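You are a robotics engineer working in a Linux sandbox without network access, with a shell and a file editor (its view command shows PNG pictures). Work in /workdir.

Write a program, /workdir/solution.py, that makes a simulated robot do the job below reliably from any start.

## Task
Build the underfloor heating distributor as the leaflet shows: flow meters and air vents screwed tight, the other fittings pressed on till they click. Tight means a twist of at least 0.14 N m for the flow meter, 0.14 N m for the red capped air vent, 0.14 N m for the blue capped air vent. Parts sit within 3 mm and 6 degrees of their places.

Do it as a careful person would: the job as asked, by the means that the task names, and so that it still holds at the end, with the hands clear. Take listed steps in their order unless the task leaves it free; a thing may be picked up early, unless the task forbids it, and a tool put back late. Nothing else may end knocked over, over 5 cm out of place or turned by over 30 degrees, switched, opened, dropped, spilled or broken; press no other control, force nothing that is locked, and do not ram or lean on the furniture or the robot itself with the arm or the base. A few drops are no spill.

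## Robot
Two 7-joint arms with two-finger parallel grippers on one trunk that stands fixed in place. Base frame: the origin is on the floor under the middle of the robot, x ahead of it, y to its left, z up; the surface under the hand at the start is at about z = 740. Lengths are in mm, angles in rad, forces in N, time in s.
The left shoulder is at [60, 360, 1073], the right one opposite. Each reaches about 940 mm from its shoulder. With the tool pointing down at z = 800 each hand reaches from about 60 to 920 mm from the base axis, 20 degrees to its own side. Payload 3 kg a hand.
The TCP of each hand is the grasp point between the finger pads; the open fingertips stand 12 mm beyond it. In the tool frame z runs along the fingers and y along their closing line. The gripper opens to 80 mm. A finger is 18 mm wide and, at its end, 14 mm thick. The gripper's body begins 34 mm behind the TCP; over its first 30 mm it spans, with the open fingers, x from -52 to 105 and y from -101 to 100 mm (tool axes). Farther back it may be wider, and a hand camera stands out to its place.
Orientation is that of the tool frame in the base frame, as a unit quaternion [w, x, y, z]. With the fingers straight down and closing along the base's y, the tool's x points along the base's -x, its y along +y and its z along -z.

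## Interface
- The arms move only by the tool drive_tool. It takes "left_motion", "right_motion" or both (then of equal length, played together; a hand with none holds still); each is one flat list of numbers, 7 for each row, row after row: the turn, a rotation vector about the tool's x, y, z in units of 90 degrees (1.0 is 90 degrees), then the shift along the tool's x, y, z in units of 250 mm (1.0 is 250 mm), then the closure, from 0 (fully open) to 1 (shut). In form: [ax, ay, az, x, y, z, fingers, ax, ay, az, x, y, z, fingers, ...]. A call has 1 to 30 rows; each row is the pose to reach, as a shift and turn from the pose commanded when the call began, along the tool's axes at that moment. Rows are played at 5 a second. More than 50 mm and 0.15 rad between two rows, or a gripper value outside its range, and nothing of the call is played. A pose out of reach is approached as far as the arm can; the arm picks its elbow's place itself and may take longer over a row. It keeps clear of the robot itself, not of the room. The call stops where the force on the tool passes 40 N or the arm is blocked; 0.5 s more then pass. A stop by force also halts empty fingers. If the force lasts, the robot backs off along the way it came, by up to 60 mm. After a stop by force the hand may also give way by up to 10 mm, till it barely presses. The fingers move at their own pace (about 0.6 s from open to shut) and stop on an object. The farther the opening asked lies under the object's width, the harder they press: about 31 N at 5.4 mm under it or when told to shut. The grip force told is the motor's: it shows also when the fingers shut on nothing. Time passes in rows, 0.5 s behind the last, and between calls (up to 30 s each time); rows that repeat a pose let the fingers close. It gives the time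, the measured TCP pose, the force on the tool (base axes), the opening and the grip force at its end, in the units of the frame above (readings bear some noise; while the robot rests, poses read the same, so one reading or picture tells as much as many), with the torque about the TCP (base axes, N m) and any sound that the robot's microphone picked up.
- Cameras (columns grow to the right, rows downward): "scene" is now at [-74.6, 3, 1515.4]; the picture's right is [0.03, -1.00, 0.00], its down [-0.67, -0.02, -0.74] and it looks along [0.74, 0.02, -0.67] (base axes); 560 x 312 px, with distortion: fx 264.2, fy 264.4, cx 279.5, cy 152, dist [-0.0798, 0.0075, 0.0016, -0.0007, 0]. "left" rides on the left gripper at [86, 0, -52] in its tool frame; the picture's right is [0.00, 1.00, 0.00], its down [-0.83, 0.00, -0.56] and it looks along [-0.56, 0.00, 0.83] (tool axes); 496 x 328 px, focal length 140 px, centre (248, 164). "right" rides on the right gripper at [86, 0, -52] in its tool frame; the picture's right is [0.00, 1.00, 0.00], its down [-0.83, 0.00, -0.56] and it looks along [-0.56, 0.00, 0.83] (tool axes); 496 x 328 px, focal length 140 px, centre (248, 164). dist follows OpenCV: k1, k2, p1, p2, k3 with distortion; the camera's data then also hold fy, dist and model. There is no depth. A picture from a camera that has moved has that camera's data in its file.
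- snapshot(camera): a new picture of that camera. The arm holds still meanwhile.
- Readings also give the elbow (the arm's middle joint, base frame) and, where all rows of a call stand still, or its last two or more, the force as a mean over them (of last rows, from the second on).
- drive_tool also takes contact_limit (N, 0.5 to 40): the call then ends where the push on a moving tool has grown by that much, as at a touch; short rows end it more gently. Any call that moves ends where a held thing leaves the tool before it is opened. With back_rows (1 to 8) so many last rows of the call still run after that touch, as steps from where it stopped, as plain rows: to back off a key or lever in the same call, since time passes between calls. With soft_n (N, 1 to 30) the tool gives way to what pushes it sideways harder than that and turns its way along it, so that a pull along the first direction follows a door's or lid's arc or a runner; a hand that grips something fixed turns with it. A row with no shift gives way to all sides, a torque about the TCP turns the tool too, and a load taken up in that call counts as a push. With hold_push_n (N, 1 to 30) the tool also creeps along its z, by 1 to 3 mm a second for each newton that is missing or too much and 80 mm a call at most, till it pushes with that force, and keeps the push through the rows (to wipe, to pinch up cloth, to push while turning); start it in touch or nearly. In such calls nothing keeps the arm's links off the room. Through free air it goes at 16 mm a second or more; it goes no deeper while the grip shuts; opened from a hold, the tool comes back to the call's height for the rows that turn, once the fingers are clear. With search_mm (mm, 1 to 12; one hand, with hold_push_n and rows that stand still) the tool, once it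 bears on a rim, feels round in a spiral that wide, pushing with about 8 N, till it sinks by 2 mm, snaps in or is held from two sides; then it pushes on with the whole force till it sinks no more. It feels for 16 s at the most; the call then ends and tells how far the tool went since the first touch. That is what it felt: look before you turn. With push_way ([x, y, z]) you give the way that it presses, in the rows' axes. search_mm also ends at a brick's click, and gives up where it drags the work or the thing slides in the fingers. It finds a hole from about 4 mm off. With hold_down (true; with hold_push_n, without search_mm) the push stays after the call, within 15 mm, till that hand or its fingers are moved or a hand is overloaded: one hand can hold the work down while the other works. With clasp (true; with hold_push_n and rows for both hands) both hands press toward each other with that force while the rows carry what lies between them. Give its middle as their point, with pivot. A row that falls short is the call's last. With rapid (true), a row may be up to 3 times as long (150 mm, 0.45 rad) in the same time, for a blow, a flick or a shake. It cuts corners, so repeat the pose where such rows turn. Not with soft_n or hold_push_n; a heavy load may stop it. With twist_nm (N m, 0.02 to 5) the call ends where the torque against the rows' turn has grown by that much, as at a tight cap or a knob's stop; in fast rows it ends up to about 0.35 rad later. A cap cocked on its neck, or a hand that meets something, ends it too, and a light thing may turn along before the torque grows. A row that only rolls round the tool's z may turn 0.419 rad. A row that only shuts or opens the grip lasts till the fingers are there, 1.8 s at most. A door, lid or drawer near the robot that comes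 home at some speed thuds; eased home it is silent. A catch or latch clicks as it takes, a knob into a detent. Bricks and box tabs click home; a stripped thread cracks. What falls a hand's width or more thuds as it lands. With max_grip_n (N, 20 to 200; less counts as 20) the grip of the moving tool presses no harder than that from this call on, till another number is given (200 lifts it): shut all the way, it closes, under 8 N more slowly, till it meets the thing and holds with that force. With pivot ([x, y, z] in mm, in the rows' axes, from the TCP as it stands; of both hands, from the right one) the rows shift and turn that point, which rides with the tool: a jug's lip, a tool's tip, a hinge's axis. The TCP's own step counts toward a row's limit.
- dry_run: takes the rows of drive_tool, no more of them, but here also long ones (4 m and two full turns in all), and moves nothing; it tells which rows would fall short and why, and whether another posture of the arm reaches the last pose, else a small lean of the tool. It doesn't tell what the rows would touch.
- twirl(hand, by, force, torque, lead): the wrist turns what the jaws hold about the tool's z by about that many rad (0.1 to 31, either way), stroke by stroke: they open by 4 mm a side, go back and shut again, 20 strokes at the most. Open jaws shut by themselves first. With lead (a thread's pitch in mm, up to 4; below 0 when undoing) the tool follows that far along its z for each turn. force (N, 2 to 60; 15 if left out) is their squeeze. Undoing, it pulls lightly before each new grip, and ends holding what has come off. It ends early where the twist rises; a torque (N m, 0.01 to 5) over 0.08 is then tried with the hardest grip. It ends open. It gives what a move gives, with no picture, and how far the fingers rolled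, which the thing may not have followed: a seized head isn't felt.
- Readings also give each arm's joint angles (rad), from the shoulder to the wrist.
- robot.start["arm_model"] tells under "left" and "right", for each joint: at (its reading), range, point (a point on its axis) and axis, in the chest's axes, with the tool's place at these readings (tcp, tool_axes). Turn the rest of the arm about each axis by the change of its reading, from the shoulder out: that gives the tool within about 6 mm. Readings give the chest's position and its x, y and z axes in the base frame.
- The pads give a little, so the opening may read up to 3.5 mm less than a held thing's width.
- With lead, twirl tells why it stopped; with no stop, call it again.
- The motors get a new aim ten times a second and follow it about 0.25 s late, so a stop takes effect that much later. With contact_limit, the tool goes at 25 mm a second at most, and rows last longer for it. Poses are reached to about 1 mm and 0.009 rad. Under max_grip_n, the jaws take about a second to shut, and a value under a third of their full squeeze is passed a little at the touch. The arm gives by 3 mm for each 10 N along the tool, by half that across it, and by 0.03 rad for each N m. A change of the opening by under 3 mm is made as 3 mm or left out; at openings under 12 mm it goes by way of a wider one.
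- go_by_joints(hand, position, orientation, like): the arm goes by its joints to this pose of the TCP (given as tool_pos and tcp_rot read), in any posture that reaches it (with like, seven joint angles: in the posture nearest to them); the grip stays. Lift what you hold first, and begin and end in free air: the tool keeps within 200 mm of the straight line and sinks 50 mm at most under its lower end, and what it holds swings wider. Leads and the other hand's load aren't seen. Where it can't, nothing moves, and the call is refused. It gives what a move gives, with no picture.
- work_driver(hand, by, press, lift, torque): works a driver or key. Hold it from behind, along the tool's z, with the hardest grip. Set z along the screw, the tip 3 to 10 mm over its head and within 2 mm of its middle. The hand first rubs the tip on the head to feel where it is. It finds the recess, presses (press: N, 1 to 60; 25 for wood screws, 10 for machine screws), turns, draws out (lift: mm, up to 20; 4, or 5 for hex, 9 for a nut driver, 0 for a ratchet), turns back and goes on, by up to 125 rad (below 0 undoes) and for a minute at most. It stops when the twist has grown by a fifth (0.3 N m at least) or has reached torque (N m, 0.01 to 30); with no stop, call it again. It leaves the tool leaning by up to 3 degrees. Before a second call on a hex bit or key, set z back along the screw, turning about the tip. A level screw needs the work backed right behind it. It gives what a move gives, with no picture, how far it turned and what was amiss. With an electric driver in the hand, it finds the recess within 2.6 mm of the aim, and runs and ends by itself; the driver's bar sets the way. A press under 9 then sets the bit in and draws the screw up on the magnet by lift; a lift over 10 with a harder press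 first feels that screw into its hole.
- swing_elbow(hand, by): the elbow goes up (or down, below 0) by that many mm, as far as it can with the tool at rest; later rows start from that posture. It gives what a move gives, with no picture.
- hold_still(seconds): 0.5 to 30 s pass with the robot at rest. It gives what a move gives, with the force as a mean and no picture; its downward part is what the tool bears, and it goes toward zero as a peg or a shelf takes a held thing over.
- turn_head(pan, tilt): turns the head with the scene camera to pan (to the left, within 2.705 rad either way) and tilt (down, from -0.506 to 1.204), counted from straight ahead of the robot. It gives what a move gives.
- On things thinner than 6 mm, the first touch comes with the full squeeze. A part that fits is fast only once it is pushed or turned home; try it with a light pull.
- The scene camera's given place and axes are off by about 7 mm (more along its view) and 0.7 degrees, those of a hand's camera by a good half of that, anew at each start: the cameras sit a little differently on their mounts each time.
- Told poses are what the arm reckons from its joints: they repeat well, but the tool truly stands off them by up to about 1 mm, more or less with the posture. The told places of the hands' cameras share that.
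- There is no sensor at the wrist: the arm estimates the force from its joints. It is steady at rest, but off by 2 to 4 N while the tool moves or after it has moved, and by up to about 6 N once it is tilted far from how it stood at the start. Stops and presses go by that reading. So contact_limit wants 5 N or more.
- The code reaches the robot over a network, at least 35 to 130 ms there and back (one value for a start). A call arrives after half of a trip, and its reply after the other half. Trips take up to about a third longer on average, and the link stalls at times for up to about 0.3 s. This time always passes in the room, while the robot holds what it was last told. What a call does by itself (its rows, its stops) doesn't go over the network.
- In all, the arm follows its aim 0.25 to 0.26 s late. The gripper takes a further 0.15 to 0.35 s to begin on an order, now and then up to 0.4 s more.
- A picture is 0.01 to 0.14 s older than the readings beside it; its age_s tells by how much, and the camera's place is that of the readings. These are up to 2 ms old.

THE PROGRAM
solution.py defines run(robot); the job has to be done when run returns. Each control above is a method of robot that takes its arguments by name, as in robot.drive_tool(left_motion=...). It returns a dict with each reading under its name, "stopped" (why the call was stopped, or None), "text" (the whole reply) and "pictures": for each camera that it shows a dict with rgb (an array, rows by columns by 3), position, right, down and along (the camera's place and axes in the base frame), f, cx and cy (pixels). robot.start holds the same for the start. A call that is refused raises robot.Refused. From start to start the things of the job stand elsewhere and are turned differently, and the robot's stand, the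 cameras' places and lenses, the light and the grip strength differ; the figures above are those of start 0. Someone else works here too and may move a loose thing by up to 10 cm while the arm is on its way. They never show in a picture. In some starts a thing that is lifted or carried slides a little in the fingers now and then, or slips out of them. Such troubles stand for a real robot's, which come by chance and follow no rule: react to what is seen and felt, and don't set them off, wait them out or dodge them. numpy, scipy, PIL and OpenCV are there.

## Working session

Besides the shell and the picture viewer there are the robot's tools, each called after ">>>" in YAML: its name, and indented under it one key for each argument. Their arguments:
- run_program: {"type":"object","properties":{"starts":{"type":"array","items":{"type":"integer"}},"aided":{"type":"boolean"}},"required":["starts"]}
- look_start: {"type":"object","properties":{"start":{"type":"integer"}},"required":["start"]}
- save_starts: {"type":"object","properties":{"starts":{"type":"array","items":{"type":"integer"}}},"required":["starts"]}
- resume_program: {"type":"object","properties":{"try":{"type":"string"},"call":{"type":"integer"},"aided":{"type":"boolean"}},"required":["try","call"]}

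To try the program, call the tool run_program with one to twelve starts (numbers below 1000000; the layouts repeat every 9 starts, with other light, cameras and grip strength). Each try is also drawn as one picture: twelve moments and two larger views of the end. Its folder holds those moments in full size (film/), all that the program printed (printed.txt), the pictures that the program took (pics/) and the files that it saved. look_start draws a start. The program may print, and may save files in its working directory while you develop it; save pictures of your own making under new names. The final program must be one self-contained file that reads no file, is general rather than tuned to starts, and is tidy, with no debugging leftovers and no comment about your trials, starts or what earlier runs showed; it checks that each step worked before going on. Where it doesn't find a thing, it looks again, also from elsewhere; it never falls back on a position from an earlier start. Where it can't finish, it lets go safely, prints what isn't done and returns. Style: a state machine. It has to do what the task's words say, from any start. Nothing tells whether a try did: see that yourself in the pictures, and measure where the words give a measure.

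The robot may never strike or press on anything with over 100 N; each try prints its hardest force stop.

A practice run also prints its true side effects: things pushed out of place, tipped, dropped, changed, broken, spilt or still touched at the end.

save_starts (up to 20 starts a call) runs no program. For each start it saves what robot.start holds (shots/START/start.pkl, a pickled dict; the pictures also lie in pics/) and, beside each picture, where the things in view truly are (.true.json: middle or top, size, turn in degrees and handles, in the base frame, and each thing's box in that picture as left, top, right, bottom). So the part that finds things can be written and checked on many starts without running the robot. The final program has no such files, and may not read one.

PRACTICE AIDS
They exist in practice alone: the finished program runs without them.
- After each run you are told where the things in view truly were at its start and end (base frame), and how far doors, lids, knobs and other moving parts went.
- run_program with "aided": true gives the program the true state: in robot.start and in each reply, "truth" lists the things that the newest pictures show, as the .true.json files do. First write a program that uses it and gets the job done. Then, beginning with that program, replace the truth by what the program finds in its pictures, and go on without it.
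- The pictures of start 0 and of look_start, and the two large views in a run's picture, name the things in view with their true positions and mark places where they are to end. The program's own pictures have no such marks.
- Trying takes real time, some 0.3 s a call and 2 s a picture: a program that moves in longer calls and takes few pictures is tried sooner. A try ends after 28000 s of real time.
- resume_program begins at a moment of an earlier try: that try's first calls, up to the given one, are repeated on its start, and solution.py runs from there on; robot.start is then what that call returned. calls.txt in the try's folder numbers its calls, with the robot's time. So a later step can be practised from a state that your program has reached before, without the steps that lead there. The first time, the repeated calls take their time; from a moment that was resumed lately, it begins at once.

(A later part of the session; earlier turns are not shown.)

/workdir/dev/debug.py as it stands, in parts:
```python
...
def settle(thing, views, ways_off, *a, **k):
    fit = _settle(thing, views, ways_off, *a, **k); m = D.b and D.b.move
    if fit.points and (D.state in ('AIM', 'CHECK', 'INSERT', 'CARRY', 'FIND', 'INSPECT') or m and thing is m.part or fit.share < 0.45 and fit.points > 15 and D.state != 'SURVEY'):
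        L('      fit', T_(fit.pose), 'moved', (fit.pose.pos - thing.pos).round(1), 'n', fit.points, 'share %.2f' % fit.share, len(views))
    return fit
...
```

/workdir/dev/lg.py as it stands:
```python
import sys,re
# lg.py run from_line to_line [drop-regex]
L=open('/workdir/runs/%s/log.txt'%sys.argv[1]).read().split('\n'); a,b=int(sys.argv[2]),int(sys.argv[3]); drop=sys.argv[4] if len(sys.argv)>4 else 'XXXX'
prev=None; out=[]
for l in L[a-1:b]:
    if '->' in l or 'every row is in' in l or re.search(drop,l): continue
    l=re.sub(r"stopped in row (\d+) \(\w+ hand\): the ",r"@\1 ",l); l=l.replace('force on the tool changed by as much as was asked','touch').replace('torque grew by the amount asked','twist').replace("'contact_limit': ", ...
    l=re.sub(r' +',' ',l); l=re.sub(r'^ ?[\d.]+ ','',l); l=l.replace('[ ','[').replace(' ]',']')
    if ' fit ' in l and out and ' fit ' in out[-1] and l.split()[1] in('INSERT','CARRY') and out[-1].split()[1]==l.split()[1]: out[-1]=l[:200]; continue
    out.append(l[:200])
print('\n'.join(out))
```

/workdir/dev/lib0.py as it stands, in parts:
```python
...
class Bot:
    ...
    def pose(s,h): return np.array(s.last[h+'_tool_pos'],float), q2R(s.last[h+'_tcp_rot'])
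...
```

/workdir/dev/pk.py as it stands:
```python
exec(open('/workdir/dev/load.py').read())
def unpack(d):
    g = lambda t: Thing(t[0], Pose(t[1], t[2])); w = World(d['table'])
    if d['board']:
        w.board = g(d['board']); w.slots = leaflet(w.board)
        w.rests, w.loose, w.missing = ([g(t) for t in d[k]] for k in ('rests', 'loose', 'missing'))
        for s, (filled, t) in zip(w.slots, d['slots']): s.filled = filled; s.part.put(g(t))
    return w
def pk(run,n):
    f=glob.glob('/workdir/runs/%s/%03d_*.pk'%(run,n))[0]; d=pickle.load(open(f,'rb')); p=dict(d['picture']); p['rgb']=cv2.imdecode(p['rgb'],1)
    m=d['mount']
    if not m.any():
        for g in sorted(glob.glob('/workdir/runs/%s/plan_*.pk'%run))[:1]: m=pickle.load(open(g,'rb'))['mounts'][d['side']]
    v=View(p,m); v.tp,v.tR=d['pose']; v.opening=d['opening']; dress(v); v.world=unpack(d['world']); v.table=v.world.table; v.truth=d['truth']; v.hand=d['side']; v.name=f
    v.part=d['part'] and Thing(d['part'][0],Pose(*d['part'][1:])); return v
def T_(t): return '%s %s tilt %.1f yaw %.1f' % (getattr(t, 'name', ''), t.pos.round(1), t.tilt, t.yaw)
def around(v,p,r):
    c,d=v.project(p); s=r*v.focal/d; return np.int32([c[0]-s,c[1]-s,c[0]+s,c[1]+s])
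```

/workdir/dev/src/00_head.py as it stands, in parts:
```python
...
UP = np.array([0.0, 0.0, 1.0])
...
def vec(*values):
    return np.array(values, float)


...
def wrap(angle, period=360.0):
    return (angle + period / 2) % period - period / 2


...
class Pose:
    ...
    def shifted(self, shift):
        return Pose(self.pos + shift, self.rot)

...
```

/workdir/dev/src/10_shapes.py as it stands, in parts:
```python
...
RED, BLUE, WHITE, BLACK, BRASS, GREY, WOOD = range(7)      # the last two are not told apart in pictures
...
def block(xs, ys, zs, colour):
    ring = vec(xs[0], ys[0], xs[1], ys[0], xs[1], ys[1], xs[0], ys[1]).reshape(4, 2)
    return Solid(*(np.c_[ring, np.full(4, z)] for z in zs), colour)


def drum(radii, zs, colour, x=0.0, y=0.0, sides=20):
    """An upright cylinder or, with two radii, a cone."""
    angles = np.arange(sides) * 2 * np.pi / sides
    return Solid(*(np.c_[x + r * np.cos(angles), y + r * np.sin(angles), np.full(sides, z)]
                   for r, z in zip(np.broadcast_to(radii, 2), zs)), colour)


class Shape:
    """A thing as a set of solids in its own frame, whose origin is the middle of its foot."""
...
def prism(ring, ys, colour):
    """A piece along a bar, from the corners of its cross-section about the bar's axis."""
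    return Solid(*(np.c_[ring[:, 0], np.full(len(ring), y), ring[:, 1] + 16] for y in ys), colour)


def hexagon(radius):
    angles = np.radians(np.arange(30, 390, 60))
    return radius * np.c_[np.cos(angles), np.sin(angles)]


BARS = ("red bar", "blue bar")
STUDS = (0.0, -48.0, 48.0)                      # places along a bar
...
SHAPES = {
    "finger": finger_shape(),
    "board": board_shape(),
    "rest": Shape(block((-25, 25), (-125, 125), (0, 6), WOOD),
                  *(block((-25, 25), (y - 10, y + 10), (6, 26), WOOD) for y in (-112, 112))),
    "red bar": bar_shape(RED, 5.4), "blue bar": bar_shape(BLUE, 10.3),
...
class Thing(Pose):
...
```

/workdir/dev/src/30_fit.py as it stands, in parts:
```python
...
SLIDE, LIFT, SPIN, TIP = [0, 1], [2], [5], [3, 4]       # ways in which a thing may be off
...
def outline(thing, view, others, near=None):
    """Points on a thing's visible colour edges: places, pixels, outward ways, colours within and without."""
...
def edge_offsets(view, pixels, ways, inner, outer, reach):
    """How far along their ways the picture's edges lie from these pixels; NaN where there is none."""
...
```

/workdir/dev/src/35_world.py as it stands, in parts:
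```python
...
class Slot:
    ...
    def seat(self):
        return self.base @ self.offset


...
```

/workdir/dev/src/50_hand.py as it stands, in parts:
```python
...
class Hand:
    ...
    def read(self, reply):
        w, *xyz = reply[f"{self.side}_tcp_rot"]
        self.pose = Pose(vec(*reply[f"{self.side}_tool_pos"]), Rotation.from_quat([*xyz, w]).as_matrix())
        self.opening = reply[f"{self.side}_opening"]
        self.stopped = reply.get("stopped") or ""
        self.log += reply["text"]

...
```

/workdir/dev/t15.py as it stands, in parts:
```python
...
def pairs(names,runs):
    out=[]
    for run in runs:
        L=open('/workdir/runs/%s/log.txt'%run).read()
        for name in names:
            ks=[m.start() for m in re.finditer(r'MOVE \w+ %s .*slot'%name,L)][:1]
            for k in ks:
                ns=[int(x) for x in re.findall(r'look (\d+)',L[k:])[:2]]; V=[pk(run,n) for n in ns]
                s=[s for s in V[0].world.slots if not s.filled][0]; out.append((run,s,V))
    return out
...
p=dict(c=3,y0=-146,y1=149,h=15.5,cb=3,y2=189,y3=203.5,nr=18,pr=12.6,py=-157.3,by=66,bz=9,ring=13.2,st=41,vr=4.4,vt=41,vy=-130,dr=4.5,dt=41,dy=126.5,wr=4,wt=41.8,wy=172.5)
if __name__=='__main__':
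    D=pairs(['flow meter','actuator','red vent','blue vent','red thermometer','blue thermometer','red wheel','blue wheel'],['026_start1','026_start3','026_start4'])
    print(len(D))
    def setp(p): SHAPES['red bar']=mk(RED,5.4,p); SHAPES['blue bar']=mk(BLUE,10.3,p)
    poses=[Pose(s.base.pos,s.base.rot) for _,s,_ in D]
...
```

View /workdir/v/a.png

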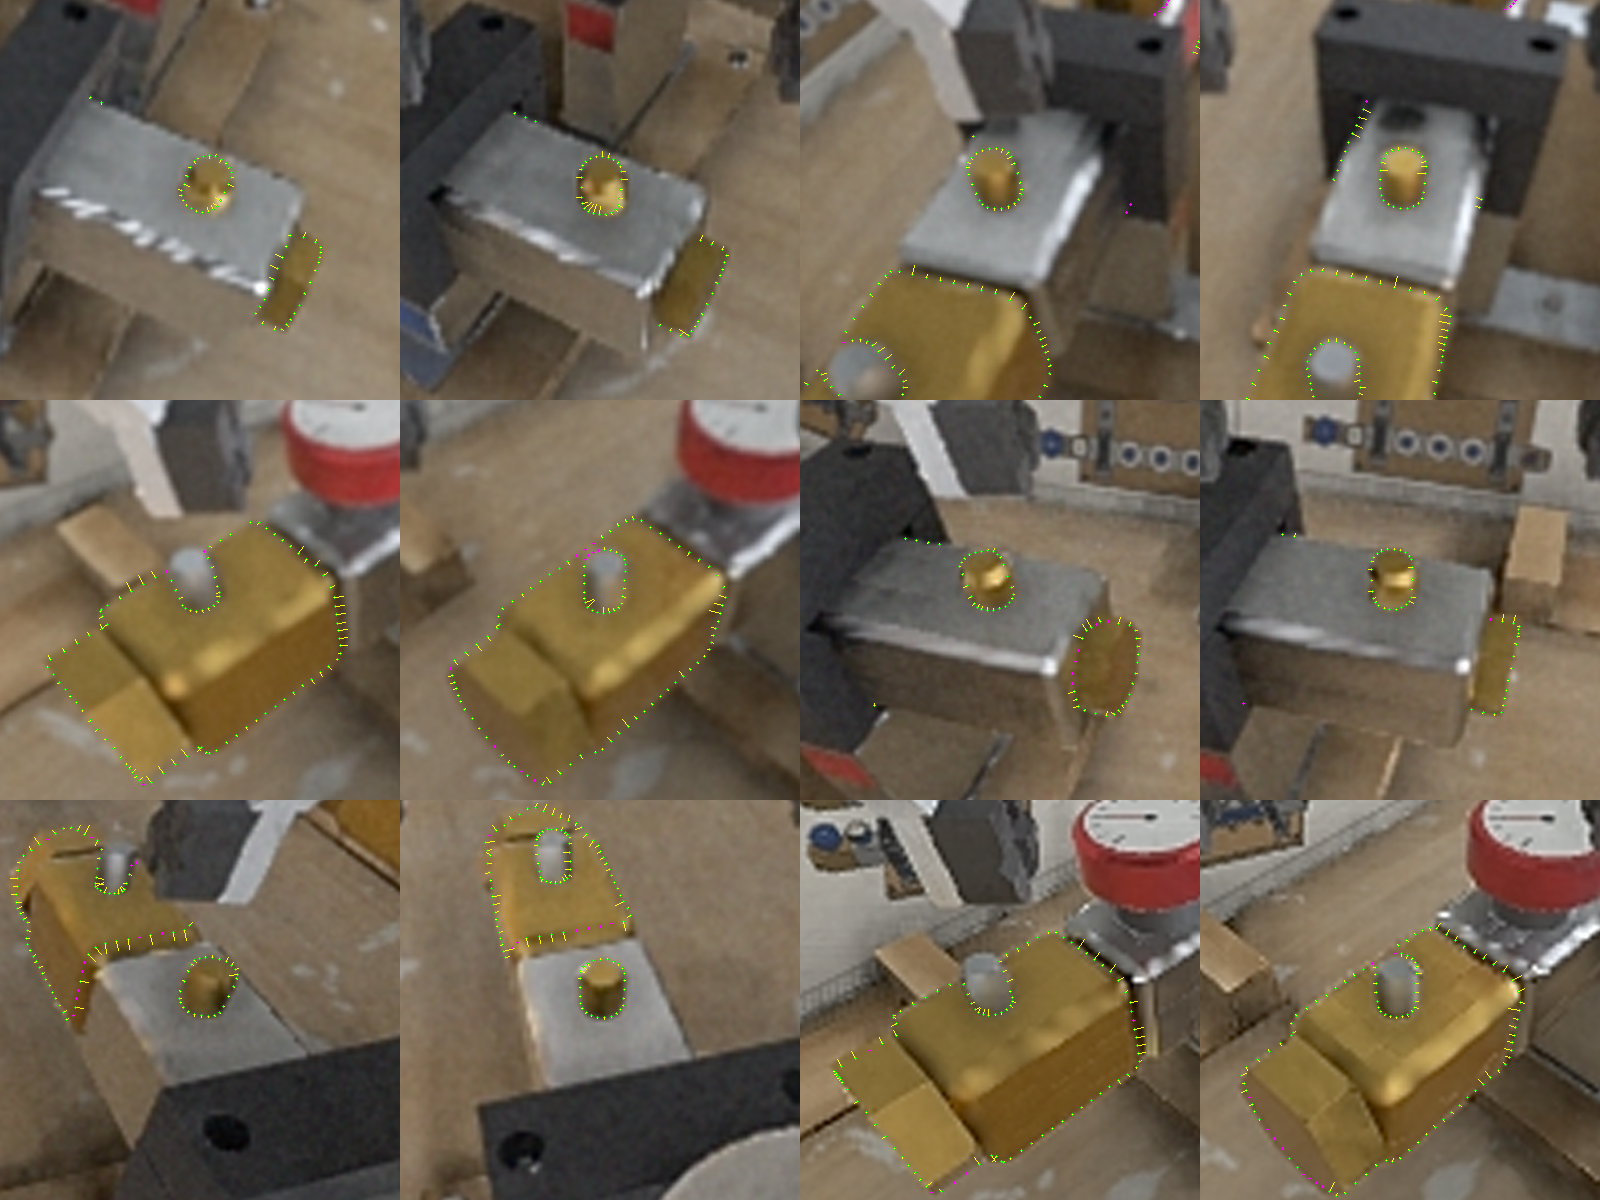

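```bash
cd /workdir/dev; cat > t17.py <<'E'
__name__='x'
exec(open('t15.py').read())
def mk(colour,stud,p):
    def sq(h,c,t=None,b=None):
        t=t or h; b=b or h
        return vec(h,t-c,h-c,t,c-h,t,-h,t-c,-h,c-b,c-h,-b,h-c,-b,h,c-b).reshape(8,2)
    return Shape(prism(sq(16,p['c']),(p['y0'],p['yb']),GREY), prism(sq(p['h'],p['cb'],p['t'],p['b']),(p['y1'],p['y2']),BRASS),
        prism(hexagon(p['nr']),(p['y2'],p['y3']),BRASS), prism(hexagon(p['pr']),(p['py'],p['y0']),BRASS),
        *(block((x, x + 0.3), (-p['by'], p['by']), (16-p['bz'], 16+p['bz']), colour) for x in (-16.3, 16)),
        *(block((-20, 20), (y - 2, y + 2), (2, 29), GREY) for y in (-74, 74)),
        *(drum(p['ring'], (32, 32.3), colour, y=y) for y in STUDS),
        *(drum(stud, (32.3, p['st']), BRASS, y=y) for y in STUDS),
        *(drum(9.5, (-18, 0), GREY, y=y) for y in STUDS),
        drum(p['vr'], (32, p['vt']), BRASS, y=-130), drum(p['dr'], (32, p['dt']), BRASS, y=126),
        drum(p['wr'], (16+p['t'], p['wt']), GREY, y=p['wy']))
p.update(y0=-149.5,yb=149.5,y1=150,cb=3,h=15,t=15,b=15,y2=190,y3=205,nr=16.4,pr=10.6,vr=4.1,dt=41,c=2)
RUNS=['026_start1','026_start3','026_start4']
D=pairs(['red vent','blue vent','red thermometer','blue thermometer','red wheel','blue wheel'],RUNS)
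def truepose(s,V):
    T=V[0].truth+V[1].truth; col=s.base.name.split()[0]; x=806 if col=='red' else 710; y0=s.base.pos[1]
    ys=[t['centre'][1]-24 for t in T if col+' banded' in t['name']]
    for t in T:
        if abs(t['centre'][0]-x)<3 and t['centre'][2]>800:
            if 'meter' in t['name'] and 'thermo' not in t['name'] or 'actuator' in t['name']: ys.append(y0+wrap(t['centre'][1]-y0,48))
            if 'vent' in t['name']: ys.append(t['centre'][1]+130)
    return Pose(vec(x,np.mean(ys),808 if col=='red' else 780),np.eye(3))
TP=[truepose(s,V) for _,s,V in D]
# bars on their rests, seen while picking
R=[]
for run in ['026_start%d'%k for k in range(5)]:
    L=open('/workdir/runs/%s/log.txt'%run).read()
    for name in BARS:
        k=re.search(r'MOVE \w+ %s .*slot'%name,L).start(); ns=[int(x) for x in re.findall(r'look (\d+)',L[k:])[:6]]
        V=[pk(run,n) for n in (ns[2],ns[3])]; t=[t for t in V[0].world.loose if t.name==name][0]; R.append((t,V))
def setp(p): SHAPES['red bar']=mk(RED,5.4,p); SHAPES['blue bar']=mk(BLUE,10.3,p)
def part(t,V,oth,near):
    tot=n=0
    for v in V:
        P,px,w,i,o=outline(t,v,oth,near)
        if len(P): d=edge_offsets(v,px,w,i,o,2.5); d=np.where(np.isfinite(d),d,9); tot+=np.sum(d*d/(d*d+1.)); n+=len(d)
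    return vec(tot,n)
def cost(p,which):
    setp(p); c=0
    for k in which:
        run,s,V=D[k]; oth=[u for u in V[0].world.things if u is not s.base and np.linalg.norm(u.middle-s.seat.pos)<u.shape.radius+80]
        c=c+part(Thing(s.base.name,poses[k]),V,oth,(s.seat.pos,75))
    return c[0]/c[1]
grp=lambda *names:[k for k,(r,s,V) in enumerate(D) if s.name.split()[-1] in names]
G={('yb','y1','h','t','b','cb','c','y2','y3','nr','wr','wt','wy','dr','dt'):grp('wheel','thermometer'),('y0','pr','py','vr','vt'):grp('vent')}
poses=list(TP)
for step,free in ((1.,0),(.5,0),(.5,.5),(.3,.7)):
    setp(p)
    if free:
        for k,(run,s,V) in enumerate(D):
            f=settle(Thing(s.base.name,TP[k]),V,SLIDE+LIFT,[u for u in V[0].world.things if u is not s.base]); poses[k]=TP[k].shifted(free*(f.pose.pos-TP[k].pos))
    for keys,which in G.items():
        best=cost(p,which)
        for key in keys:
            for sg in (1,-1):
                for it in range(4):
                    q=dict(p); q[key]+=sg*step; c=cost(q,which)
                    if c<best-2e-4: best,p=c,q
                    else: break
        print(round(best,3),{k:round(p[k],1) for k in keys},flush=True)
setp(p); pickle.dump(p,open('barp.pk','wb'))
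for k,(run,s,V) in enumerate(D):
    oth=[u for u in V[0].world.things if u is not s.base]; t=Thing(s.base.name,s.base); o=[]
    for ways,r in ((SLIDE+LIFT,999),(SLIDE,999),(SLIDE,40),(SLIDE,11)):
        f=settle(t,V,ways,oth,(s.seat.pos+4*UP,r)); o.append('%s %.2f'%((f.pose.pos-TP[k].pos).round(1),f.share))
    print(run[4:],'%-16s'%s.name,V[0].hand[0],(s.base.pos-TP[k].pos).round(1),*o)
E
time python3 t17.py
```

```text
0.436 {'yb': 145.5, 'y1': 149.0, 'h': 15, 't': 14.0, 'b': 17.0, 'cb': 3, 'c': 6.0, 'y2': 190, 'y3': 204.0, 'nr': 15.4, 'wr': 4, 'wt': 40.8, 'wy': 172.5, 'dr': 4.5, 'dt': 40.0}
0.332 {'y0': -148.5, 'pr': 10.6, 'py': -157.3, 'vr': 4.1, 'vt': 40.0}
0.41 {'yb': 143.5, 'y1': 149.0, 'h': 15, 't': 14.5, 'b': 16.5, 'cb': 3.5, 'c': 4.5, 'y2': 189.5, 'y3': 204.0, 'nr': 15.4, 'wr': 4, 'wt': 41.3, 'wy': 172.0, 'dr': 4.5, 'dt': 39.5}
0.307 {'y0': -148.0, 'pr': 11.1, 'py': -157.3, 'vr': 4.6, 'vt': 39.5}
0.343 {'yb': 143.0, 'y1': 149.0, 'h': 15, 't': 14.5, 'b': 16.5, 'cb': 3.5, 'c': 3.5, 'y2': 189.5, 'y3': 204.0, 'nr': 15.9, 'wr': 4, 'wt': 41.3, 'wy': 172.0, 'dr': 4.5, 'dt': 40.0}
0.275 {'y0': -148.0, 'pr': 11.1, 'py': -157.3, 'vr': 4.6, 'vt': 40.0}
0.32 {'yb': 143.0, 'y1': 149.0, 'h': 15, 't': 14.5, 'b': 16.5, 'cb': 3.5, 'c': 3.5, 'y2': 189.5, 'y3': 204.0, 'nr': 15.9, 'wr': 4, 'wt': 41.3, 'wy': 172.0, 'dr': 4.5, 'dt': 39.7}
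0.266 {'y0': -148.0, 'pr': 10.8, 'py': -157.3, 'vr': 4.3, 'vt': 40.3}
start1 red vent         r [-0.3  1.  -0.8] [-0.6  0.2 -0.6] 0.62 [-0.4  0.3 -0.8] 0.62 [ 0.6  0.3 -0.8] 0.86 [ 0.3  0.1 -0.8] 0.90
start1 blue vent        r [-0.3  0.7 -0.8] [-0.1 -0.2 -1. ] 0.55 [-0.2 -0.2 -0.8] 0.55 [-0.1 -0.2 -0.8] 0.88 [-0.3 -0.5 -0.8] 0.85
start1 red thermometer  l [-0.3  0.2 -0.8] [-0.9  1.6  0.3] 0.54 [-0.1  0.4 -0.8] 0.48 [-0.3  0.7 -0.8] 0.68 [-0.6  1.1 -0.8] 0.65
start1 blue thermometer r [-0.3  1.9 -0.8] [-1.  -0.2 -0.4] 0.78 [-0.8  0.  -0.8] 0.78 [-1.  -0.  -0.8] 0.91 [-1.1 -0.1 -0.8] 0.94
start1 red wheel        l [-0.3 -0.  -0.8] [-0.4  1.5  0.7] 0.67 [ 0.6  1.1 -0.8] 0.62 [ 1.   0.9 -0.8] 0.73 [ 1.   0.9 -0.8] 0.86
start3 red vent         r [-0.4  0.7 -0.3] [-0.4 -0.4 -0.5] 0.68 [-0.6 -0.4 -0.3] 0.68 [ 0.1 -0.4 -0.3] 0.82 [ 0.  -0.5 -0.3] 0.90
start3 blue vent        r [-0.4  0.2 -0.3] [ 0.3 -0.4 -0.7] 0.62 [ 0.2 -0.4 -0.3] 0.62 [ 0.4 -0.5 -0.3] 0.91 [-0.2 -0.6 -0.3] 0.85
start3 red thermometer  l [-0.4  0.7 -0.3] [-1.1  0.4  0.8] 0.69 [-0.6  0.1 -0.3] 0.65 [-0.5 -0.8 -0.3] 0.86 [-0.6  0.1 -0.3] 0.94
start3 blue thermometer r [-0.4  1.2 -0.3] [ 0.6 -0.4 -0.4] 0.79 [ 0.5 -0.4 -0.3] 0.79 [ 0.9 -0.5 -0.3] 0.94 [ 0.7 -0.8 -0.3] 0.85
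start3 red wheel        l [-0.4  0.7 -0.3] [-0.6  0.1  0.9] 0.69 [ 0.  -0.3 -0.3] 0.67 [ 0.2 -0.3 -0.3] 0.74 [ 0.2 -0.2 -0.3] 0.80
start3 blue wheel       l [-0.4  1.2 -0.3] [ 0.  -0.1  0.9] 0.64 [ 0.7 -0.5 -0.3] 0.64 [ 0.9 -0.6 -0.3] 0.74 [ 1.  -0.6 -0.3] 0.94
start4 red vent         r [-0.2 -1.3  0.2] [0.2 0.  0.1] 0.74 [0.1 0.  0.2] 0.75 [0.5 0.1 0.2] 0.80 [0.4 0.1 0.2] 0.96
start4 blue vent        r [-0.2 -0.5  0.2] [ 0.  -0.5  0.2] 0.65 [ 0.1 -0.5  0.2] 0.66 [ 0.2 -0.4  0.2] 0.85 [-0.1 -0.4  0.2] 0.90
start4 red thermometer  l [-0.2 -1.1  0.2] [-1.   0.5  0.8] 0.64 [-0.7  0.4  0.2] 0.61 [-0.8  0.2  0.2] 0.75 [-0.9  0.6  0.2] 0.87
start4 blue thermometer r [-0.2  0.3  0.2] [ 0.  -0.8  0.7] 0.79 [ 0.3 -0.4  0.2] 0.71 [ 0.2 -0.6  0.2] 0.85 [ 0.2 -0.7  0.2] 0.92
start4 red wheel        l [-0.2 -1.1  0.2] [-1.5  0.4  1.4] 0.66 [-0.8  0.2  0.2] 0.73 [-0.6  0.2  0.2] 0.77 [-0.6  0.2  0.2] 0.95
real	0m37.702s
user	0m46.785s
sys	0m1.250s
```

```bash
cd /workdir; grep -n "MOVE\|TROUBLE" runs/026_start1/log.txt | cut -c1-130 | sed -n '11,26p'; n=$(grep -n "MOVE .* red thermometer.*slot" runs/026_start1/log.txt | head -1 | cut -d: -f1); python3 dev/lg.py 026_start1 $n $((n+120)) "PICK|look" | head -50
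```

```text
393:  509.5 c234 PLAN     MOVE left flow meter [725.  256.5 739.2] tilt 0.0 yaw 4.4 pick [723.7 257.1 785.3][-25.6  25.    0. ] pl
474:  667.0 c298 PLAN     MOVE left flow meter [841.9 364.  739.2] tilt 0.0 yaw 143.4 pick [840.9 364.7 780.5][-36.6  20.   -0. ] 
541:  803.2 c348 PLAN     MOVE right actuator [ 581.8 -145.3  739.2] tilt 0.0 yaw -179.6 pick [ 581.8 -145.3  774.7][30.4 -0.   0.
574:  830.4 c364 PLAN     MOVE right actuator [ 753.4 -202.   739.2] tilt 0.0 yaw 80.3 pick [ 753.6 -203.5  774.3][95.3 25.   0. ]
607:  859.8 c380 PLAN     MOVE right actuator [ 842.8 -380.7  739.2] tilt 0.0 yaw -164.5 pick [ 842.2 -380.1  774.5][-44.5  15.   
640:  894.0 c396 PLAN     MOVE right blue vent [ 675.9 -241.9  739.2] tilt 0.0 yaw 128.5 pick [ 675.9 -241.9  773.7][ 8.5 -0.   0.
706: 1022.5 c445 PLAN     MOVE right red vent [583.8 125.1 739.2] tilt 0.0 yaw -179.7 pick [583.5 125.  773.7][15.3  5.   0. ] pla
776: 1170.7 c498 PLAN     MOVE left red thermometer [758.8 330.  739.2] tilt 0.0 yaw -127.8 pick [758.1 330.9 757.5][-52.8  20.   
810: 1203.9 c515 PLAN     MOVE right blue thermometer [ 663.  -299.7  739.2] tilt 0.0 yaw -59.6 pick [ 662.9 -299.9  761.7][60.4  
843: 1237.1 c531 PLAN     MOVE right red wheel [ 769.9 -441.4  739.2] tilt 0.0 yaw -163.3 pick [ 769.9 -441.4  757.7][31.7 -0.   0
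865: 1260.9 c543 PLAN     MOVE left red wheel [ 583.4 -175.4  739.2] tilt 0.0 yaw -164.8 pick [ 583.2 -175.2  757.7][-44.8   5.   
1042: 1324.4 c592 INSERT   TROUBLE
1052: 1335.9 c598 PLAN     MOVE left red wheel [ 584.  -172.6  739.2] tilt 0.0 yaw -164.8 pick [ 583.7 -172.4  757.7][-44.8   5.  
1217: 1393.3 c644 INSERT   TROUBLE
1227: 1404.9 c650 PLAN     MOVE left red wheel [ 585.3 -172.6  739.2] tilt 0.0 yaw -164.9 pick [ 585.1 -172.4  757.7][-44.9   5.  
1408: 1468.0 c701 INSERT   TROUBLE
c498 PLAN MOVE left red thermometer [758.8 330. 739.2] tilt 0.0 yaw -127.8 pick [758.1 330.9 757.5][-52.8 20. -0.] place [805.5 102.7 857.5][-75. 20. 0.] slot score 6.5
c499 AIM drive l 18 [762.3 90.8 879.3] [-75.2 19.8 -0.2] o 59.9 F [-1.9, -2.0, -1.8] Tz 0.18 
c501 AIM drive l 5 [806. 103.5 879.2] [-74.8 20.4 0.1] o 59.9 F [-0.9, -1.0, -1.3] Tz 0.11 
c502 AIM fit red bar [805.6 -24.9 807.] tilt 0.0 yaw -0.0 moved [-0.1 0.1 -0.2] n 119 share 0.42 2
c508 CARRY drive l 14 [805.5 101.2 882.7] [-75.1 20. 0.] o 32.5 F [-1.2, 0.1, -2.0] Tz 0.14 
c509 INSERT drive l 14 {cl8.0} [805.9 101.7 863.6] [-75. 20.1 -0.] o 32.5 F [-2.0, -1.2, -0.7] Tz 0.17 ['@11 touch']
c509 INSERT rise 6.7 off [0.2 -0.] tries 16
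c510 PRESS drive l 17 {cl28} [806.4 102. 857.5] [-75.1 20.1 0.1] o 32.5 F [-3.0, -0.9, 1.8] Tz 0.11 ['heard: snap', '@17 touch']
c510 PRESS rise 0.6
c511 RELEASE drive l 2 [806.1 101.9 856.3] [-75.1 20.1 0.1] o 42.6 F [-2.1, -1.6, -0.7] Tz 0.06 
c512 RELEASE drive l 4 [805.8 101.9 892.9] [-75.1 20.1 0.1] o 42.6 F [-0.2, -1.4, -1.1] Tz 0.14 
c513 CHECK fit red thermometer [805.7 101.6 839.6] tilt 0.0 yaw -0.0 moved [0. 0. 0.6] n 80 share 0.60 1
c514 PLAN drive l 16 [449.8 479.9 950.6] [0. -0.1 0.] o 80.1 F [0.2, -0.1, -1.1] Tz -0.01 
c515 PLAN MOVE right blue thermometer [663. -299.7 739.2] tilt 0.0 yaw -59.6 pick [662.9 -299.9 761.7][60.4 5. 0.] place [709.7 101.9 833.7][75. 5. 0.] slot score 4.3
c516 AIM drive r 23 [666.6 114.3 850.7] [74.7 5.1 0.1] o 60.5 F [0.0, 0.6, 1.2] Tz 0.02 
c518 AIM drive r 5 [709.9 102. 868.2] [75.3 5.1 0.1] o 60.5 F [-1.0, 0.5, 0.0] Tz -0.15 
c519 AIM fit blue bar [709.3 -26.3 777.9] tilt 0.0 yaw -0.0 moved [-0.4 -2. -1.3] n 97 share 0.90 2
c525 CARRY drive r 21 [708.5 100.3 869.3] [74.9 5. -0.4] o 32.2 F [0.0, 0.3, 0.9] Tz 0.0 
c526 INSERT drive r 15 {cl8.0} [709.9 100.2 839.6] [75.3 4.8 0.4] o 32.5 F [0.3, 0.6, 1.0] Tz 0.02 ['@11 touch']
c526 INSERT rise 7.5 off [0.4 -0.4] tries 16
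c527 PRESS drive r 17 {cl28} [710.6 101.1 833.2] [75. 5.4 0.1] o 32.2 F [-0.2, 0.4, 3.8] Tz -0.08 ['heard: snap', '@17 touch']
c527 PRESS rise 1.1
c528 RELEASE drive r 2 [710.5 101.1 833.1] [75. 5.4 0.1] o 42.3 F [0.7, 1.4, 0.9] Tz -0.05 
c529 RELEASE drive r 4 [709.8 100.7 867.6] [75. 4.8 0.5] o 42.3 F [0.3, 1.9, 0.4] Tz 0.0 
c530 CHECK fit blue thermometer [709.4 100.2 811.3] tilt 0.0 yaw -0.0 moved [0. 0. 1.4] n 90 share 0.69 1
c531 PLAN MOVE right red wheel [769.9 -441.4 739.2] tilt 0.0 yaw -163.3 pick [769.9 -441.4 757.7][31.7 -0. 0.] place [582.5 -174.7 757.7][30. -0. 0.] ASIDE score 9.9
c537 CARRY drive r 15 [582.3 -174.7 767.6] [30.1 -0.4 0.1] o 38.1 F [0.4, 0.3, -0.6] Tz -0.24 
c538 LAY drive r 8 {cl8.0} [583.1 -174.6 757.6] [30.2 0.1 -0.1] o 38.1 F [-1.1, 2.1, 5.0] Tz -0.05 
c539 LAY drive r 2 [582.8 -174.7 756.1] [29.9 0.1 -0.1] o 54.0 F [0.5, 2.0, 1.3] Tz -0.03 
c540 LAY drive r 5 [581.9 -175.5 823.6] [29.9 0.1 -0.1] o 54.0 F [0.8, 1.0, 0.7] Tz -0.12 
c541 LAY fit red wheel [583.4 -175.4 739.2] tilt 0.0 yaw -164.8 moved [0.9 -0.4 0.] n 90 share 0.86 1
c542 PLAN drive r 13 [450.1 -479.8 948.4] [-0. 0.3 0.2] o 80.1 F [-0.1, 1.7, -1.0] Tz -0.11 
c543 PLAN MOVE left red wheel [583.4 -175.4 739.2] tilt 0.0 yaw -164.8 pick [583.2 -175.2 757.7][-44.8 5. -0.] place [805.6 147.7 857.7][-45. 5. -0.] slot score 5.8
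c544 AIM drive l 18 [772.7 115. 878.7] [-45.1 5. -0.] o 59.9 F [-0.7, -0.1, -2.7] Tz 0.09 
c546 AIM drive l 5 [806. 148.8 890.] [-45.1 5. -0.1] o 59.9 F [0.5, -0.9, -0.5] Tz -0.01 
c547 AIM fit red bar [808. -24.9 805.] tilt 0.0 yaw -0.0 moved [2.3 0.1 -2.2] n 159 share 0.46 2
c553 CARRY drive l 20 [807.5 148.1 890.4] [-44.6 5. 0.1] o 38.4 F [-1.1, -1.0, -0.7] Tz 0.11 
c554 INSERT drive l 15 {cl8.0} [808.6 147.2 867.7] [-45.1 5. -0.] o 38.4 F [-1.5, -1.4, -0.3] Tz 0.13 ['@9 touch']
c555 INSERT drive l 2 [808.5 147.2 870.4] [-45.1 5. -0.] o 38.4 F [-0.6, -1.4, -1.4] Tz 0.16 
c556 INSERT fit red wheel [806.5 149.2 853.3] tilt 1.5 yaw -165.1 moved [-2.1 2.1 1.4] n 88 share 0.66 1
c556 INSERT rise 16.2 off [-1.3 1.3] tries 15
```

```bash
cd /workdir; grep -n "passed its limit" runs/026_start3/log.txt | cut -c1-250; n=$(grep -n "MOVE .* blue vent.*slot" runs/026_start3/log.txt | head -1 | cut -d: -f1); python3 dev/lg.py 026_start3 $n $((n+260)) "PICK|look|drive . [123] " | head -60
```

```text
1625: 1566.7 c802 PRESS       drive l 17 {'contact_limit': 38} [807.  246.6 864.2] [-45.2   1.2  -0.1] o 38.1 F [-8.5, 2.1, 3.7] Tz 0.05 ['heard: snap', 'stopped in row 16 (left hand): the force on the tool passed its limit at 44 N (the readings are 
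c400 PLAN MOVE right blue vent [692.2 -182.8 739.7] tilt 0.0 yaw 142.9 pick [692.2 -182.8 774.2][22.9 -0. 0.] place [709.7 -54.8 846.2][30.1 -0. 0.] slot score 8.4
c401 AIM drive r 7 [687.2 -16. 887.] [29.7 0.1 -0.3] o 59.8 F [-0.9, -1.9, -1.7] Tz -0.1 
c403 AIM drive r 6 [709.6 -54.3 854.9] [30.3 -0.2 0.3] o 59.8 F [-1.1, -2.4, 0.6] Tz -0.04 
c404 AIM fit blue bar [711.3 74.9 777.7] tilt 0.0 yaw 0.1 moved [1.7 -0.3 -2.1] n 115 share 0.64 2
c410 CARRY drive r 9 [711.4 -55.4 872.5] [30.3 -0.2 0.3] o 27.8 F [0.1, -2.9, -2.3] Tz -0.04 
c411 INSERT drive r 14 {cl8.0} [711.8 -54.1 854.7] [30.3 0.3 0.2] o 27.8 F [-1.6, -2.1, 0.4] Tz -0.03 ['@8 touch']
c413 INSERT fit blue vent [710.5 -54.7 824.7] tilt 2.1 yaw 150.3 moved [-0.1 -0. 0.3] n 66 share 0.76 1
c413 INSERT rise 15.1 off [-2. -0.3] tries 15
c414 INSERT drive r 14 {cl8.0} [713.8 -53.7 855.] [29.9 -1.8 -0.4] o 27.8 F [-1.6, -3.2, -1.0] Tz 0.02 ['@8 touch']
c414 INSERT rise 12.3 off [0. 0.] tries 14
c416 INSERT drive r 13 {cl8.0} [713.8 -52.3 854.7] [29.9 -2.1 0.2] o 27.8 F [-2.0, -2.8, -0.3] Tz -0.02 ['@8 touch']
c416 INSERT rise 12.0 off [0. 1.4] tries 13
c418 INSERT drive r 13 {cl8.0} [712.4 -54. 852.8] [29.9 -1.6 -0.1] o 27.8 F [-0.8, -2.7, -2.2] Tz -0.05 ['@8 touch']
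c418 INSERT rise 10.1 off [-1.4 -0.3] tries 12
c420 INSERT drive r 13 {cl8.0} [713.3 -54.4 853.7] [30.4 -1.6 0.1] o 27.8 F [-0.8, -1.0, -0.5] Tz -0.17 ['@7 touch']
c420 INSERT rise 11.0 off [-0.5 -0.7] tries 11
c422 INSERT drive r 13 {cl8.0} [713.8 -54.1 853.3] [29.9 -2.1 0.3] o 27.8 F [-2.4, -1.0, -1.2] Tz -0.07 ['@8 touch']
c422 INSERT rise 10.6 off [0. -0.4] tries 10
c424 INSERT drive r 13 {cl8.0} [716. -52.7 854.1] [29.9 -1.9 -0.4] o 27.8 F [-0.5, -2.1, -0.4] Tz -0.02 ['@8 touch']
c424 INSERT rise 11.4 off [2.2 1.] tries 9
c426 INSERT drive r 13 {cl8.0} [716.6 -51.9 854.] [30.4 -2.1 0.2] o 27.8 F [-1.7, -0.5, 0.5] Tz 0.01 ['@7 touch']
c426 INSERT rise 11.3 off [2.8 1.8] tries 8
c428 INSERT drive r 13 {cl8.0} [714.5 -51.6 853.7] [29.9 -1.7 -0.] o 27.8 F [0.9, -3.0, -1.1] Tz -0.04 ['@8 touch']
c428 INSERT rise 11.0 off [0.7 2.1] tries 7
c430 INSERT drive r 13 {cl8.0} [714.3 -52.3 853.] [29.8 -1.7 -0.1] o 27.8 F [-0.1, -5.4, 0.1] Tz 0.03 ['@7 touch']
c430 INSERT rise 10.3 off [0.5 1.4] tries 6
c432 INSERT drive r 13 {cl8.0} [712.3 -53.2 851.7] [30.3 -1.8 -0.2] o 27.8 F [-0.1, -3.5, -0.3] Tz 0.0 ['@8 touch']
c432 INSERT rise 9.0 off [-1.5 0.5] tries 5
c434 INSERT drive r 13 {cl8.0} [711.8 -53.5 851.5] [30.2 -1.9 0.3] o 27.8 F [-1.3, -2.4, -0.1] Tz -0.01 ['@7 touch']
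c434 INSERT rise 8.8 off [-2. 0.2] tries 4
c436 INSERT drive r 13 {cl8.0} [711.9 -55.3 854.9] [29.7 -1.6 -0.4] o 27.8 F [0.8, -1.8, -0.5] Tz -0.05 ['@8 touch']
c436 INSERT rise 12.2 off [-1.9 -1.6] tries 3
c438 INSERT drive r 13 {cl8.0} [712.9 -56.1 854.8] [30.2 -1.5 0.1] o 27.8 F [-1.2, -2.7, -0.8] Tz -0.05 ['@7 touch']
c438 INSERT rise 12.1 off [-0.9 -2.4] tries 2
c440 INSERT drive r 13 {cl8.0} [715.5 -55.8 854.7] [30.2 -2.1 -0.2] o 27.8 F [-0.2, -1.3, -1.1] Tz 0.01 ['@8 touch']
c440 INSERT rise 12.0 off [1.7 -2.1] tries 1
c442 INSERT drive r 13 {cl8.0} [716.5 -55.9 854.7] [30.2 -2.1 0.3] o 27.8 F [-1.6, -2.5, -0.7] Tz 0.07 ['@8 touch']
c442 INSERT rise 12.0 off [2.7 -2.2] tries 0
c442 INSERT rise 12.0 off [2.7 -2.2] tries 0
c442 INSERT TROUBLE
c443 RECOVER drive r 11 [691.1 -182. 782.5] [22.7 0.3 -0.4] o 27.8 F [-1.8, -1.2, -1.5] Tz -0.04 
c444 RECOVER drive r 8 {cl8.0} [691.8 -182.1 774.5] [22.7 0.5 0.1] o 27.8 F [-0.4, -2.5, 1.8] Tz 0.03 
c446 RECOVER drive r 5 [691.5 -181.8 823.6] [22.7 0.5 0.1] o 42.9 F [-0.8, -1.3, -1.8] Tz 0.05 
c447 RECOVER fit blue vent [689. -183.7 739.7] tilt 0.0 yaw 142.7 moved [-1.5 -1.1 0.] n 81 share 0.90 1
c448 PLAN MOVE right blue vent [689. -183.7 739.7] tilt 0.0 yaw 142.7 pick [689. -183.7 774.2][22.7 -0. 0.] place [709.7 -54.8 846.2][30.1 -0. 0.] slot score 8.4
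c449 AIM drive r 8 [686.7 -15.5 886.8] [30.2 -0.3 -0.3] o 59.8 F [-2.1, -2.4, -0.1] Tz -0.08 
c451 AIM drive r 6 [710.5 -54.6 854.8] [30.2 -0.1 0.3] o 59.8 F [-1.3, -2.1, -2.0] Tz -0.12 
c452 AIM fit blue bar [710.2 74.8 777.4] tilt 0.0 yaw 0.1 moved [0.6 -0.3 -2.3] n 115 share 0.70 2
c458 CARRY drive r 9 [710.2 -54.5 872.5] [30.2 -0. 0.] o 27.8 F [0.1, -1.6, -2.5] Tz 0.0 
c459 INSERT drive r 14 {cl8.0} [710.1 -55.5 854.6] [30.2 -0.1 0.] o 27.8 F [-1.7, -3.7, -0.3] Tz 0.02 ['@8 touch']
c461 INSERT fit blue vent [709. -56.5 824.8] tilt 1.8 yaw 150.1 moved [-0.2 -0.1 0.3] n 67 share 0.69 1
c461 INSERT rise 15.5 off [-2.2 -1.9] tries 15
c462 INSERT drive r 14 {cl8.0} [712.6 -53.8 855.3] [29.7 -1.9 0.1] o 27.8 F [-0.9, -3.4, -0.8] Tz -0.05 ['@8 touch']
c462 INSERT rise 12.9 off [-0. 0.] tries 14
c464 INSERT drive r 13 {cl8.0} [712.2 -52.5 855.1] [30.3 -1.9 0.1] o 27.8 F [-2.0, -4.0, -2.2] Tz -0.1 ['@7 touch']
c464 INSERT rise 12.7 off [-0.4 1.3] tries 13
c466 INSERT drive r 13 {cl8.0} [710.9 -53.6 853.] [30.2 -1.7 -0.2] o 27.8 F [-1.7, -3.5, -3.2] Tz -0.15 ['@8 touch']
c466 INSERT rise 10.6 off [-1.7 0.2] tries 12
c468 INSERT drive r 13 {cl8.0} [711.6 -54.4 851.9] [30.2 -1.7 -0.2] o 27.8 F [-1.5, -1.4, -1.2] Tz 0.02 ['@8 touch']
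c468 INSERT rise 9.5 off [-1. -0.6] tries 11
```

```bash
cd /workdir; n=$(grep -n "TROUBLE" runs/026_start2/log.txt | head -1 | cut -d: -f1); python3 dev/lg.py 026_start2 $((n-8)) $((n+70)) | head -40; n=$(grep -n "TROUBLE" runs/026_start4/log.txt | head -1 | cut -d: -f1); python3 dev/lg.py 026_start4 $((n-4)) $((n+18)) | head -40
cat > dev/rises.py <<'E'
import re,sys,glob,numpy as np,collections
S=collections.defaultdict(list)
for f in sorted(sum((glob.glob('/workdir/runs/%s*/log.txt'%a) for a in sys.argv[1:]),[])):
    name=None
    for l in open(f):
        m=re.search(r'MOVE (\w+) (.*?) \[.*pick \[(.*?)\].*place \[(.*?)\].*slot',l)
        if m: name=m.group(2).split()[-1]; dz=float(m.group(4).split()[2])-float(m.group(3).split()[2]); first=True; continue
        if 'ASIDE' in l: name=None
        if not name: continue
        m=re.search(r"PICK .*max_grip_n.*?\[(.*?)\]",l)
        if m: zg=float(m.group(1).split()[2])
        m=re.search(r"INSERT .*contact_limit.*?\[(.*?)\]",l)
        if m: zt=float(m.group(1).split()[2])
        m=re.search(r"INSERT +rise (\S+)",l)
        if m and first: S[name].append((round(zt-zg-dz,1),float(m.group(1)))); first=False
for k,v in S.items(): print(k,sorted(v))
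E
python3 dev/rises.py 025 026
```

```text
c57 PICK drive r 7 {cl8.0} [738.6 -198.1 774.8] [54.6 0.2 0.] o 53.4 F [-1.6, -1.4, -1.5] Tz 0.13 
c58 PICK look 25 valve actuator [738.0, -198.0] z740.0 tilt 0 yaw -87.0
c58 PICK fit actuator [738.3 -197.8 739.8] tilt 0.0 yaw -155.7 moved [-0. -0.1 0.] n 94 share 0.79 1
c58 PICK fit actuator [737.8 -198.4 740.5] tilt 0.0 yaw -155.7 moved [-0.5 -0.7 0.8] n 199 share 0.90 2
c59 PICK drive r 2 {g200} [738.9 -197.8 774.9] [54.5 -0.1 -0.1] o 38.5 F [0.1, 0.4, -0.9] Tz -0.05 
c59 PICK hold [1. -0. 34.4] planned [0. 0. 35.5]
c60 CARRY drive r 14 [691.2 -154.6 861.4] [55.9 0.1 -0.3] o 0.0 F [-0.7, -0.2, -0.8] Tz -0.02 ['@6 held thing left the tool']
c60 CARRY TROUBLE
c61 RECOVER drive r 2 [691.3 -154.3 861.7] [56.1 0.1 -0.3] o 53.2 F [1.4, -1.8, -0.4] Tz -0.07 
c62 RECOVER drive r 4 [691.3 -154.3 861.7] [56.1 0.1 -0.3] o 53.2 F [1.4, -1.8, -0.4] Tz -0.08 
c63 FIND drive r 7 [670.3 -265.5 909.8] [55. 5.2 -0.2] o 80.0 F [0.8, -0.7, -0.1] Tz -0.05 
c64 FIND look 26
c65 FIND drive r 11 [620.8 -155.6 909.6] [-0.3 4.9 -0.1] o 80.0 F [-0.4, -0.9, -0.3] Tz -0.09 
c66 FIND look 27
c67 FIND drive r 10 [660.1 -45.2 909.5] [-44.7 -0.2 -0.2] o 80.0 F [-0.3, -0.7, 0.2] Tz 0.02 
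c68 FIND look 28
c68 FIND fit blue bar [932.1 -289.7 765.8] tilt 0.0 yaw -0.2 moved [-0.3 0.5 0.] n 418 share 0.57 1
c68 FIND fit actuator [583.9 -144.2 739.8] tilt 0.0 yaw -149.7 moved [-0.5 0.3 0.] n 91 share 0.96 1
c68 FIND fit blue vent [650.4 -233. 739.8] tilt 0.0 yaw -108.5 moved [0.4 0.5 0.] n 76 share 0.88 1
c68 FIND fit clamp [689.6 -290.7 739.8] tilt 0.0 yaw -164.7 moved [-0.9 2.7 0.] n 62 share 0.76 1
c68 FIND fit actuator [759.1 -200. 751.4] tilt 70.0 yaw -161.0 moved [-4.3 -6.6 3.1] n 233 share 0.53 3
c69 PLAN drive r 15 [449.2 -480. 949.5] [-0.1 0.2 0.1] o 80.0 F [0.1, 1.1, -1.4] Tz -0.12 
c70 PLAN MOVE left flow meter [837. 138.8 739.8] tilt 0.0 yaw 121.9 pick [836.2 140. 785.9][-58.1 25. -0.] place [583.3 126.8 785.9][-60. 25. 0.] ASIDE score 8.9
c71 PICK drive l 21 [835.8 140. 826.7] [-58. 25.1 0.2] o 28.4 F [0.9, 1.2, 0.5] Tz -0.02 
c72 PICK look 29 flow meter [835.0, 139.0] z740.0 tilt 0 yaw -78.0
c72 PICK fit flow meter [836.5 138.3 739.8] tilt 0.0 yaw 121.9 moved [-0.5 -0.5 0.] n 124 share 0.72 1
c73 PICK drive l 6 {cl8.0} [836. 139.6 786.] [-58.2 24.9 -0.1] o 28.4 F [-1.1, 2.5, 1.9] Tz 0.03 
c74 PICK look 30 flow meter [835.0, 139.0] z740.0 tilt 0 yaw -78.0
c74 PICK fit flow meter [836. 138.4 739.8] tilt 0.0 yaw 121.9 moved [-0.5 0.1 0.] n 129 share 0.71 1
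c74 PICK fit flow meter [836.3 138.3 739.7] tilt 0.0 yaw 121.9 moved [-0.2 -0. -0.1] n 253 share 0.68 2
c75 PICK drive l 2 {g200} [836. 139.5 785.9] [-58.2 24.9 -0.1] o 14.2 F [-0.6, 2.4, 1.8] Tz -0.05 
c75 PICK hold [18.4 0. 42.4] planned [18.2 -0. 42.5]
c76 CARRY drive l 13 [583.2 126.7 796.2] [-59.7 24.9 -0.3] o 14.2 F [0.1, 0.8, 0.1] Tz 0.06 
c77 LAY drive l 8 {cl8.0} [583.8 126.5 786.1] [-60.4 25.3 0.4] o 14.2 F [0.8, -0.5, 4.2] Tz 0.07 
c78 LAY drive l 2 [583.5 126.6 784.5] [-60.4 25.3 0.4] o 29.2 F [-0.3, 0.4, 3.1] Tz -0.01 
c79 LAY drive l 5 [583.6 126.3 830.9] [-60.4 25.3 0.4] o 29.2 F [-1.5, 2.2, 0.8] Tz 0.1 
c80 LAY look 31 flow meter [584.0, 126.0] z740.0 tilt 0 yaw -79.0
c80 LAY fit flow meter [585.6 125.5 739.8] tilt 0.0 yaw 119.8 moved [0.8 0.2 0.] n 123 share 0.68 1
c81 PLAN drive l 14 [450.2 479.9 950.6] [0.1 -0.3 0.3] o 80.0 F [-0.1, -0.2, 0.2] Tz 0.09 
c82 PLAN MOVE right blue bar [932.1 -289.7 765.8] tilt 0.0 yaw -0.2 pick [927.6 -265.7 784.7][-82.5 -14.1 28.9] place [710.9 -0.6 799.1][-90. -16. 0.] slot score -11.0
c436 PICK drive r 2 {g200} [858.4 -361.8 776.1] [-34.5 19.6 0.1] o 38.4 F [-1.0, -0.1, 1.0] Tz -0.06 
c436 PICK hold [10.3 -0. 34.4] planned [10.9 -0. 33.6]
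c437 CARRY drive r 21 [827.1 -281.7 810.1] [-39.5 20. 0.1] o 0.0 F [0.0, 0.5, -1.5] Tz -0.16 ['@6 held thing left the tool']
c437 CARRY TROUBLE
c438 RECOVER drive r 2 [827.3 -281.6 810.2] [-39.5 20. 0.1] o 52.9 F [-1.2, 0.2, -0.7] Tz -0.18 
c439 RECOVER drive r 4 [827.2 -282.1 826.7] [-39.5 20. 0.1] o 52.9 F [0.3, -0.2, -0.4] Tz -0.14 
c440 FIND drive r 17 [779.7 -392.6 909.8] [54.8 5.3 0.1] o 79.8 F [-0.5, -0.2, 0.4] Tz -0.09 
c441 FIND look 94 valve actuator [857.0, -331.0] z740.0 tilt 0 yaw -108.0
c442 FIND drive r 11 [730.1 -282.8 909.6] [0. 4.6 -0.3] o 79.8 F [0.0, -0.2, 0.7] Tz 0.01 
c443 FIND look 95 valve actuator [857.0, -331.0] z740.0 tilt 0 yaw -108.0
c444 FIND drive r 10 [769.6 -173.1 910.8] [-44.6 -0.1 0.1] o 79.8 F [-0.4, 0.7, 0.1] Tz -0.16 
c445 FIND look 96 valve actuator [857.0, -331.0] z740.0 tilt 0 yaw -108.0
c445 FIND fit red wheel [787.5 -427.8 740.2] tilt 0.0 yaw -160.0 moved [-0.4 0.5 0.] n 90 share 0.97 1
c445 FIND fit blue thermometer [697.2 -322.4 740.2] tilt 0.0 yaw -75.2 moved [-0.2 0.2 0.] n 90 share 0.77 1
c445 FIND fit actuator [856.7 -332. 740.2] tilt 0.0 yaw 152.2 moved [0.5 0.4 0.] n 295 share 0.97 3
c446 PLAN MOVE right actuator [856.7 -332. 740.2] tilt 0.0 yaw 152.2 pick [855.8 -331.8 775.5][-12.8 15. 0.] place [709.4 24.1 847.5][-60. 15. 0.] slot score 4.8
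bar [(-6.6, 0.2), (-6.4, -0.9), (-5.8, -0.4), (-5.6, -1.0), (-5.5, -0.5), (-5.2, 0.1), (-4.4, -0.4), (-4.1, -0.1), (-1.3, -0.6), (7.3, 23.0), (10.0, 30.0), (24.5, 30.7)]
clamp [(0.8, -0.2), (0.9, -0.1), (1.0, -0.4), (1.1, 0.1), (1.8, -0.1), (1.8, 0.6), (1.8, 1.2), (1.9, 0.8), (1.9, 1.1), (2.0, -0.0), (2.0, 0.2), (2.0, 0.5), (2.0, 0.5), (2.0, 1.0), (2.0, 1.1), (2.0, 1.2), (2.0, 1.3), (2.1, 0.9), (2.1, 1.1), (2.1, 1.3), (2.2, 1.1), (2.2, 1.2), (2.2, 1.3), (2.2, 1.7)]
meter [(5.4, 5.3), (5.6, 5.4), (5.6, 5.5), (5.6, 5.9), (5.6, 6.0), (5.7, 5.5), (5.7, 5.7), (5.7, 5.8), (5.8, 5.4), (5.8, 5.7), (5.8, 5.8), (5.8, 5.8), (5.8, 6.0), (6.0, 6.6), (6.1, 7.0)]
actuator [(1.3, 0.9), (1.3, 1.1), (1.3, 1.7), (1.4, 0.9), (1.4, 1.5), (1.6, 1.1), (1.6, 1.3), (1.6, 1.9), (1.6, 2.0), (1.7, 2.2), (1.8, 2.4)]
vent [(4.9, 5.7), (5.2, 6.1), (6.4, 7.2), (7.1, 12.1), (7.3, 13.1), (8.0, 12.1), (8.0, 15.5), (8.4, 15.1)]
thermometer [(5.9, 6.5), (6.0, 6.4), (6.1, 6.7), (6.2, 6.6), (6.2, 7.5), (6.3, 6.6)]
wheel [(9.7, 16.2), (9.7, 16.6), (9.8, 18.4), (9.8, 19.2), (9.8, 19.7), (9.8, 20.5), (9.9, 16.3), (9.9, 18.3), (9.9, 18.7), (10.0, 17.7), (10.1, 16.7), (10.1, 18.6), (10.1, 20.5), (10.2, 17.5), (10.2, 17.6), (10.7, 17.5), (15.9, 18.8), (25.8, 34.2)]
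```

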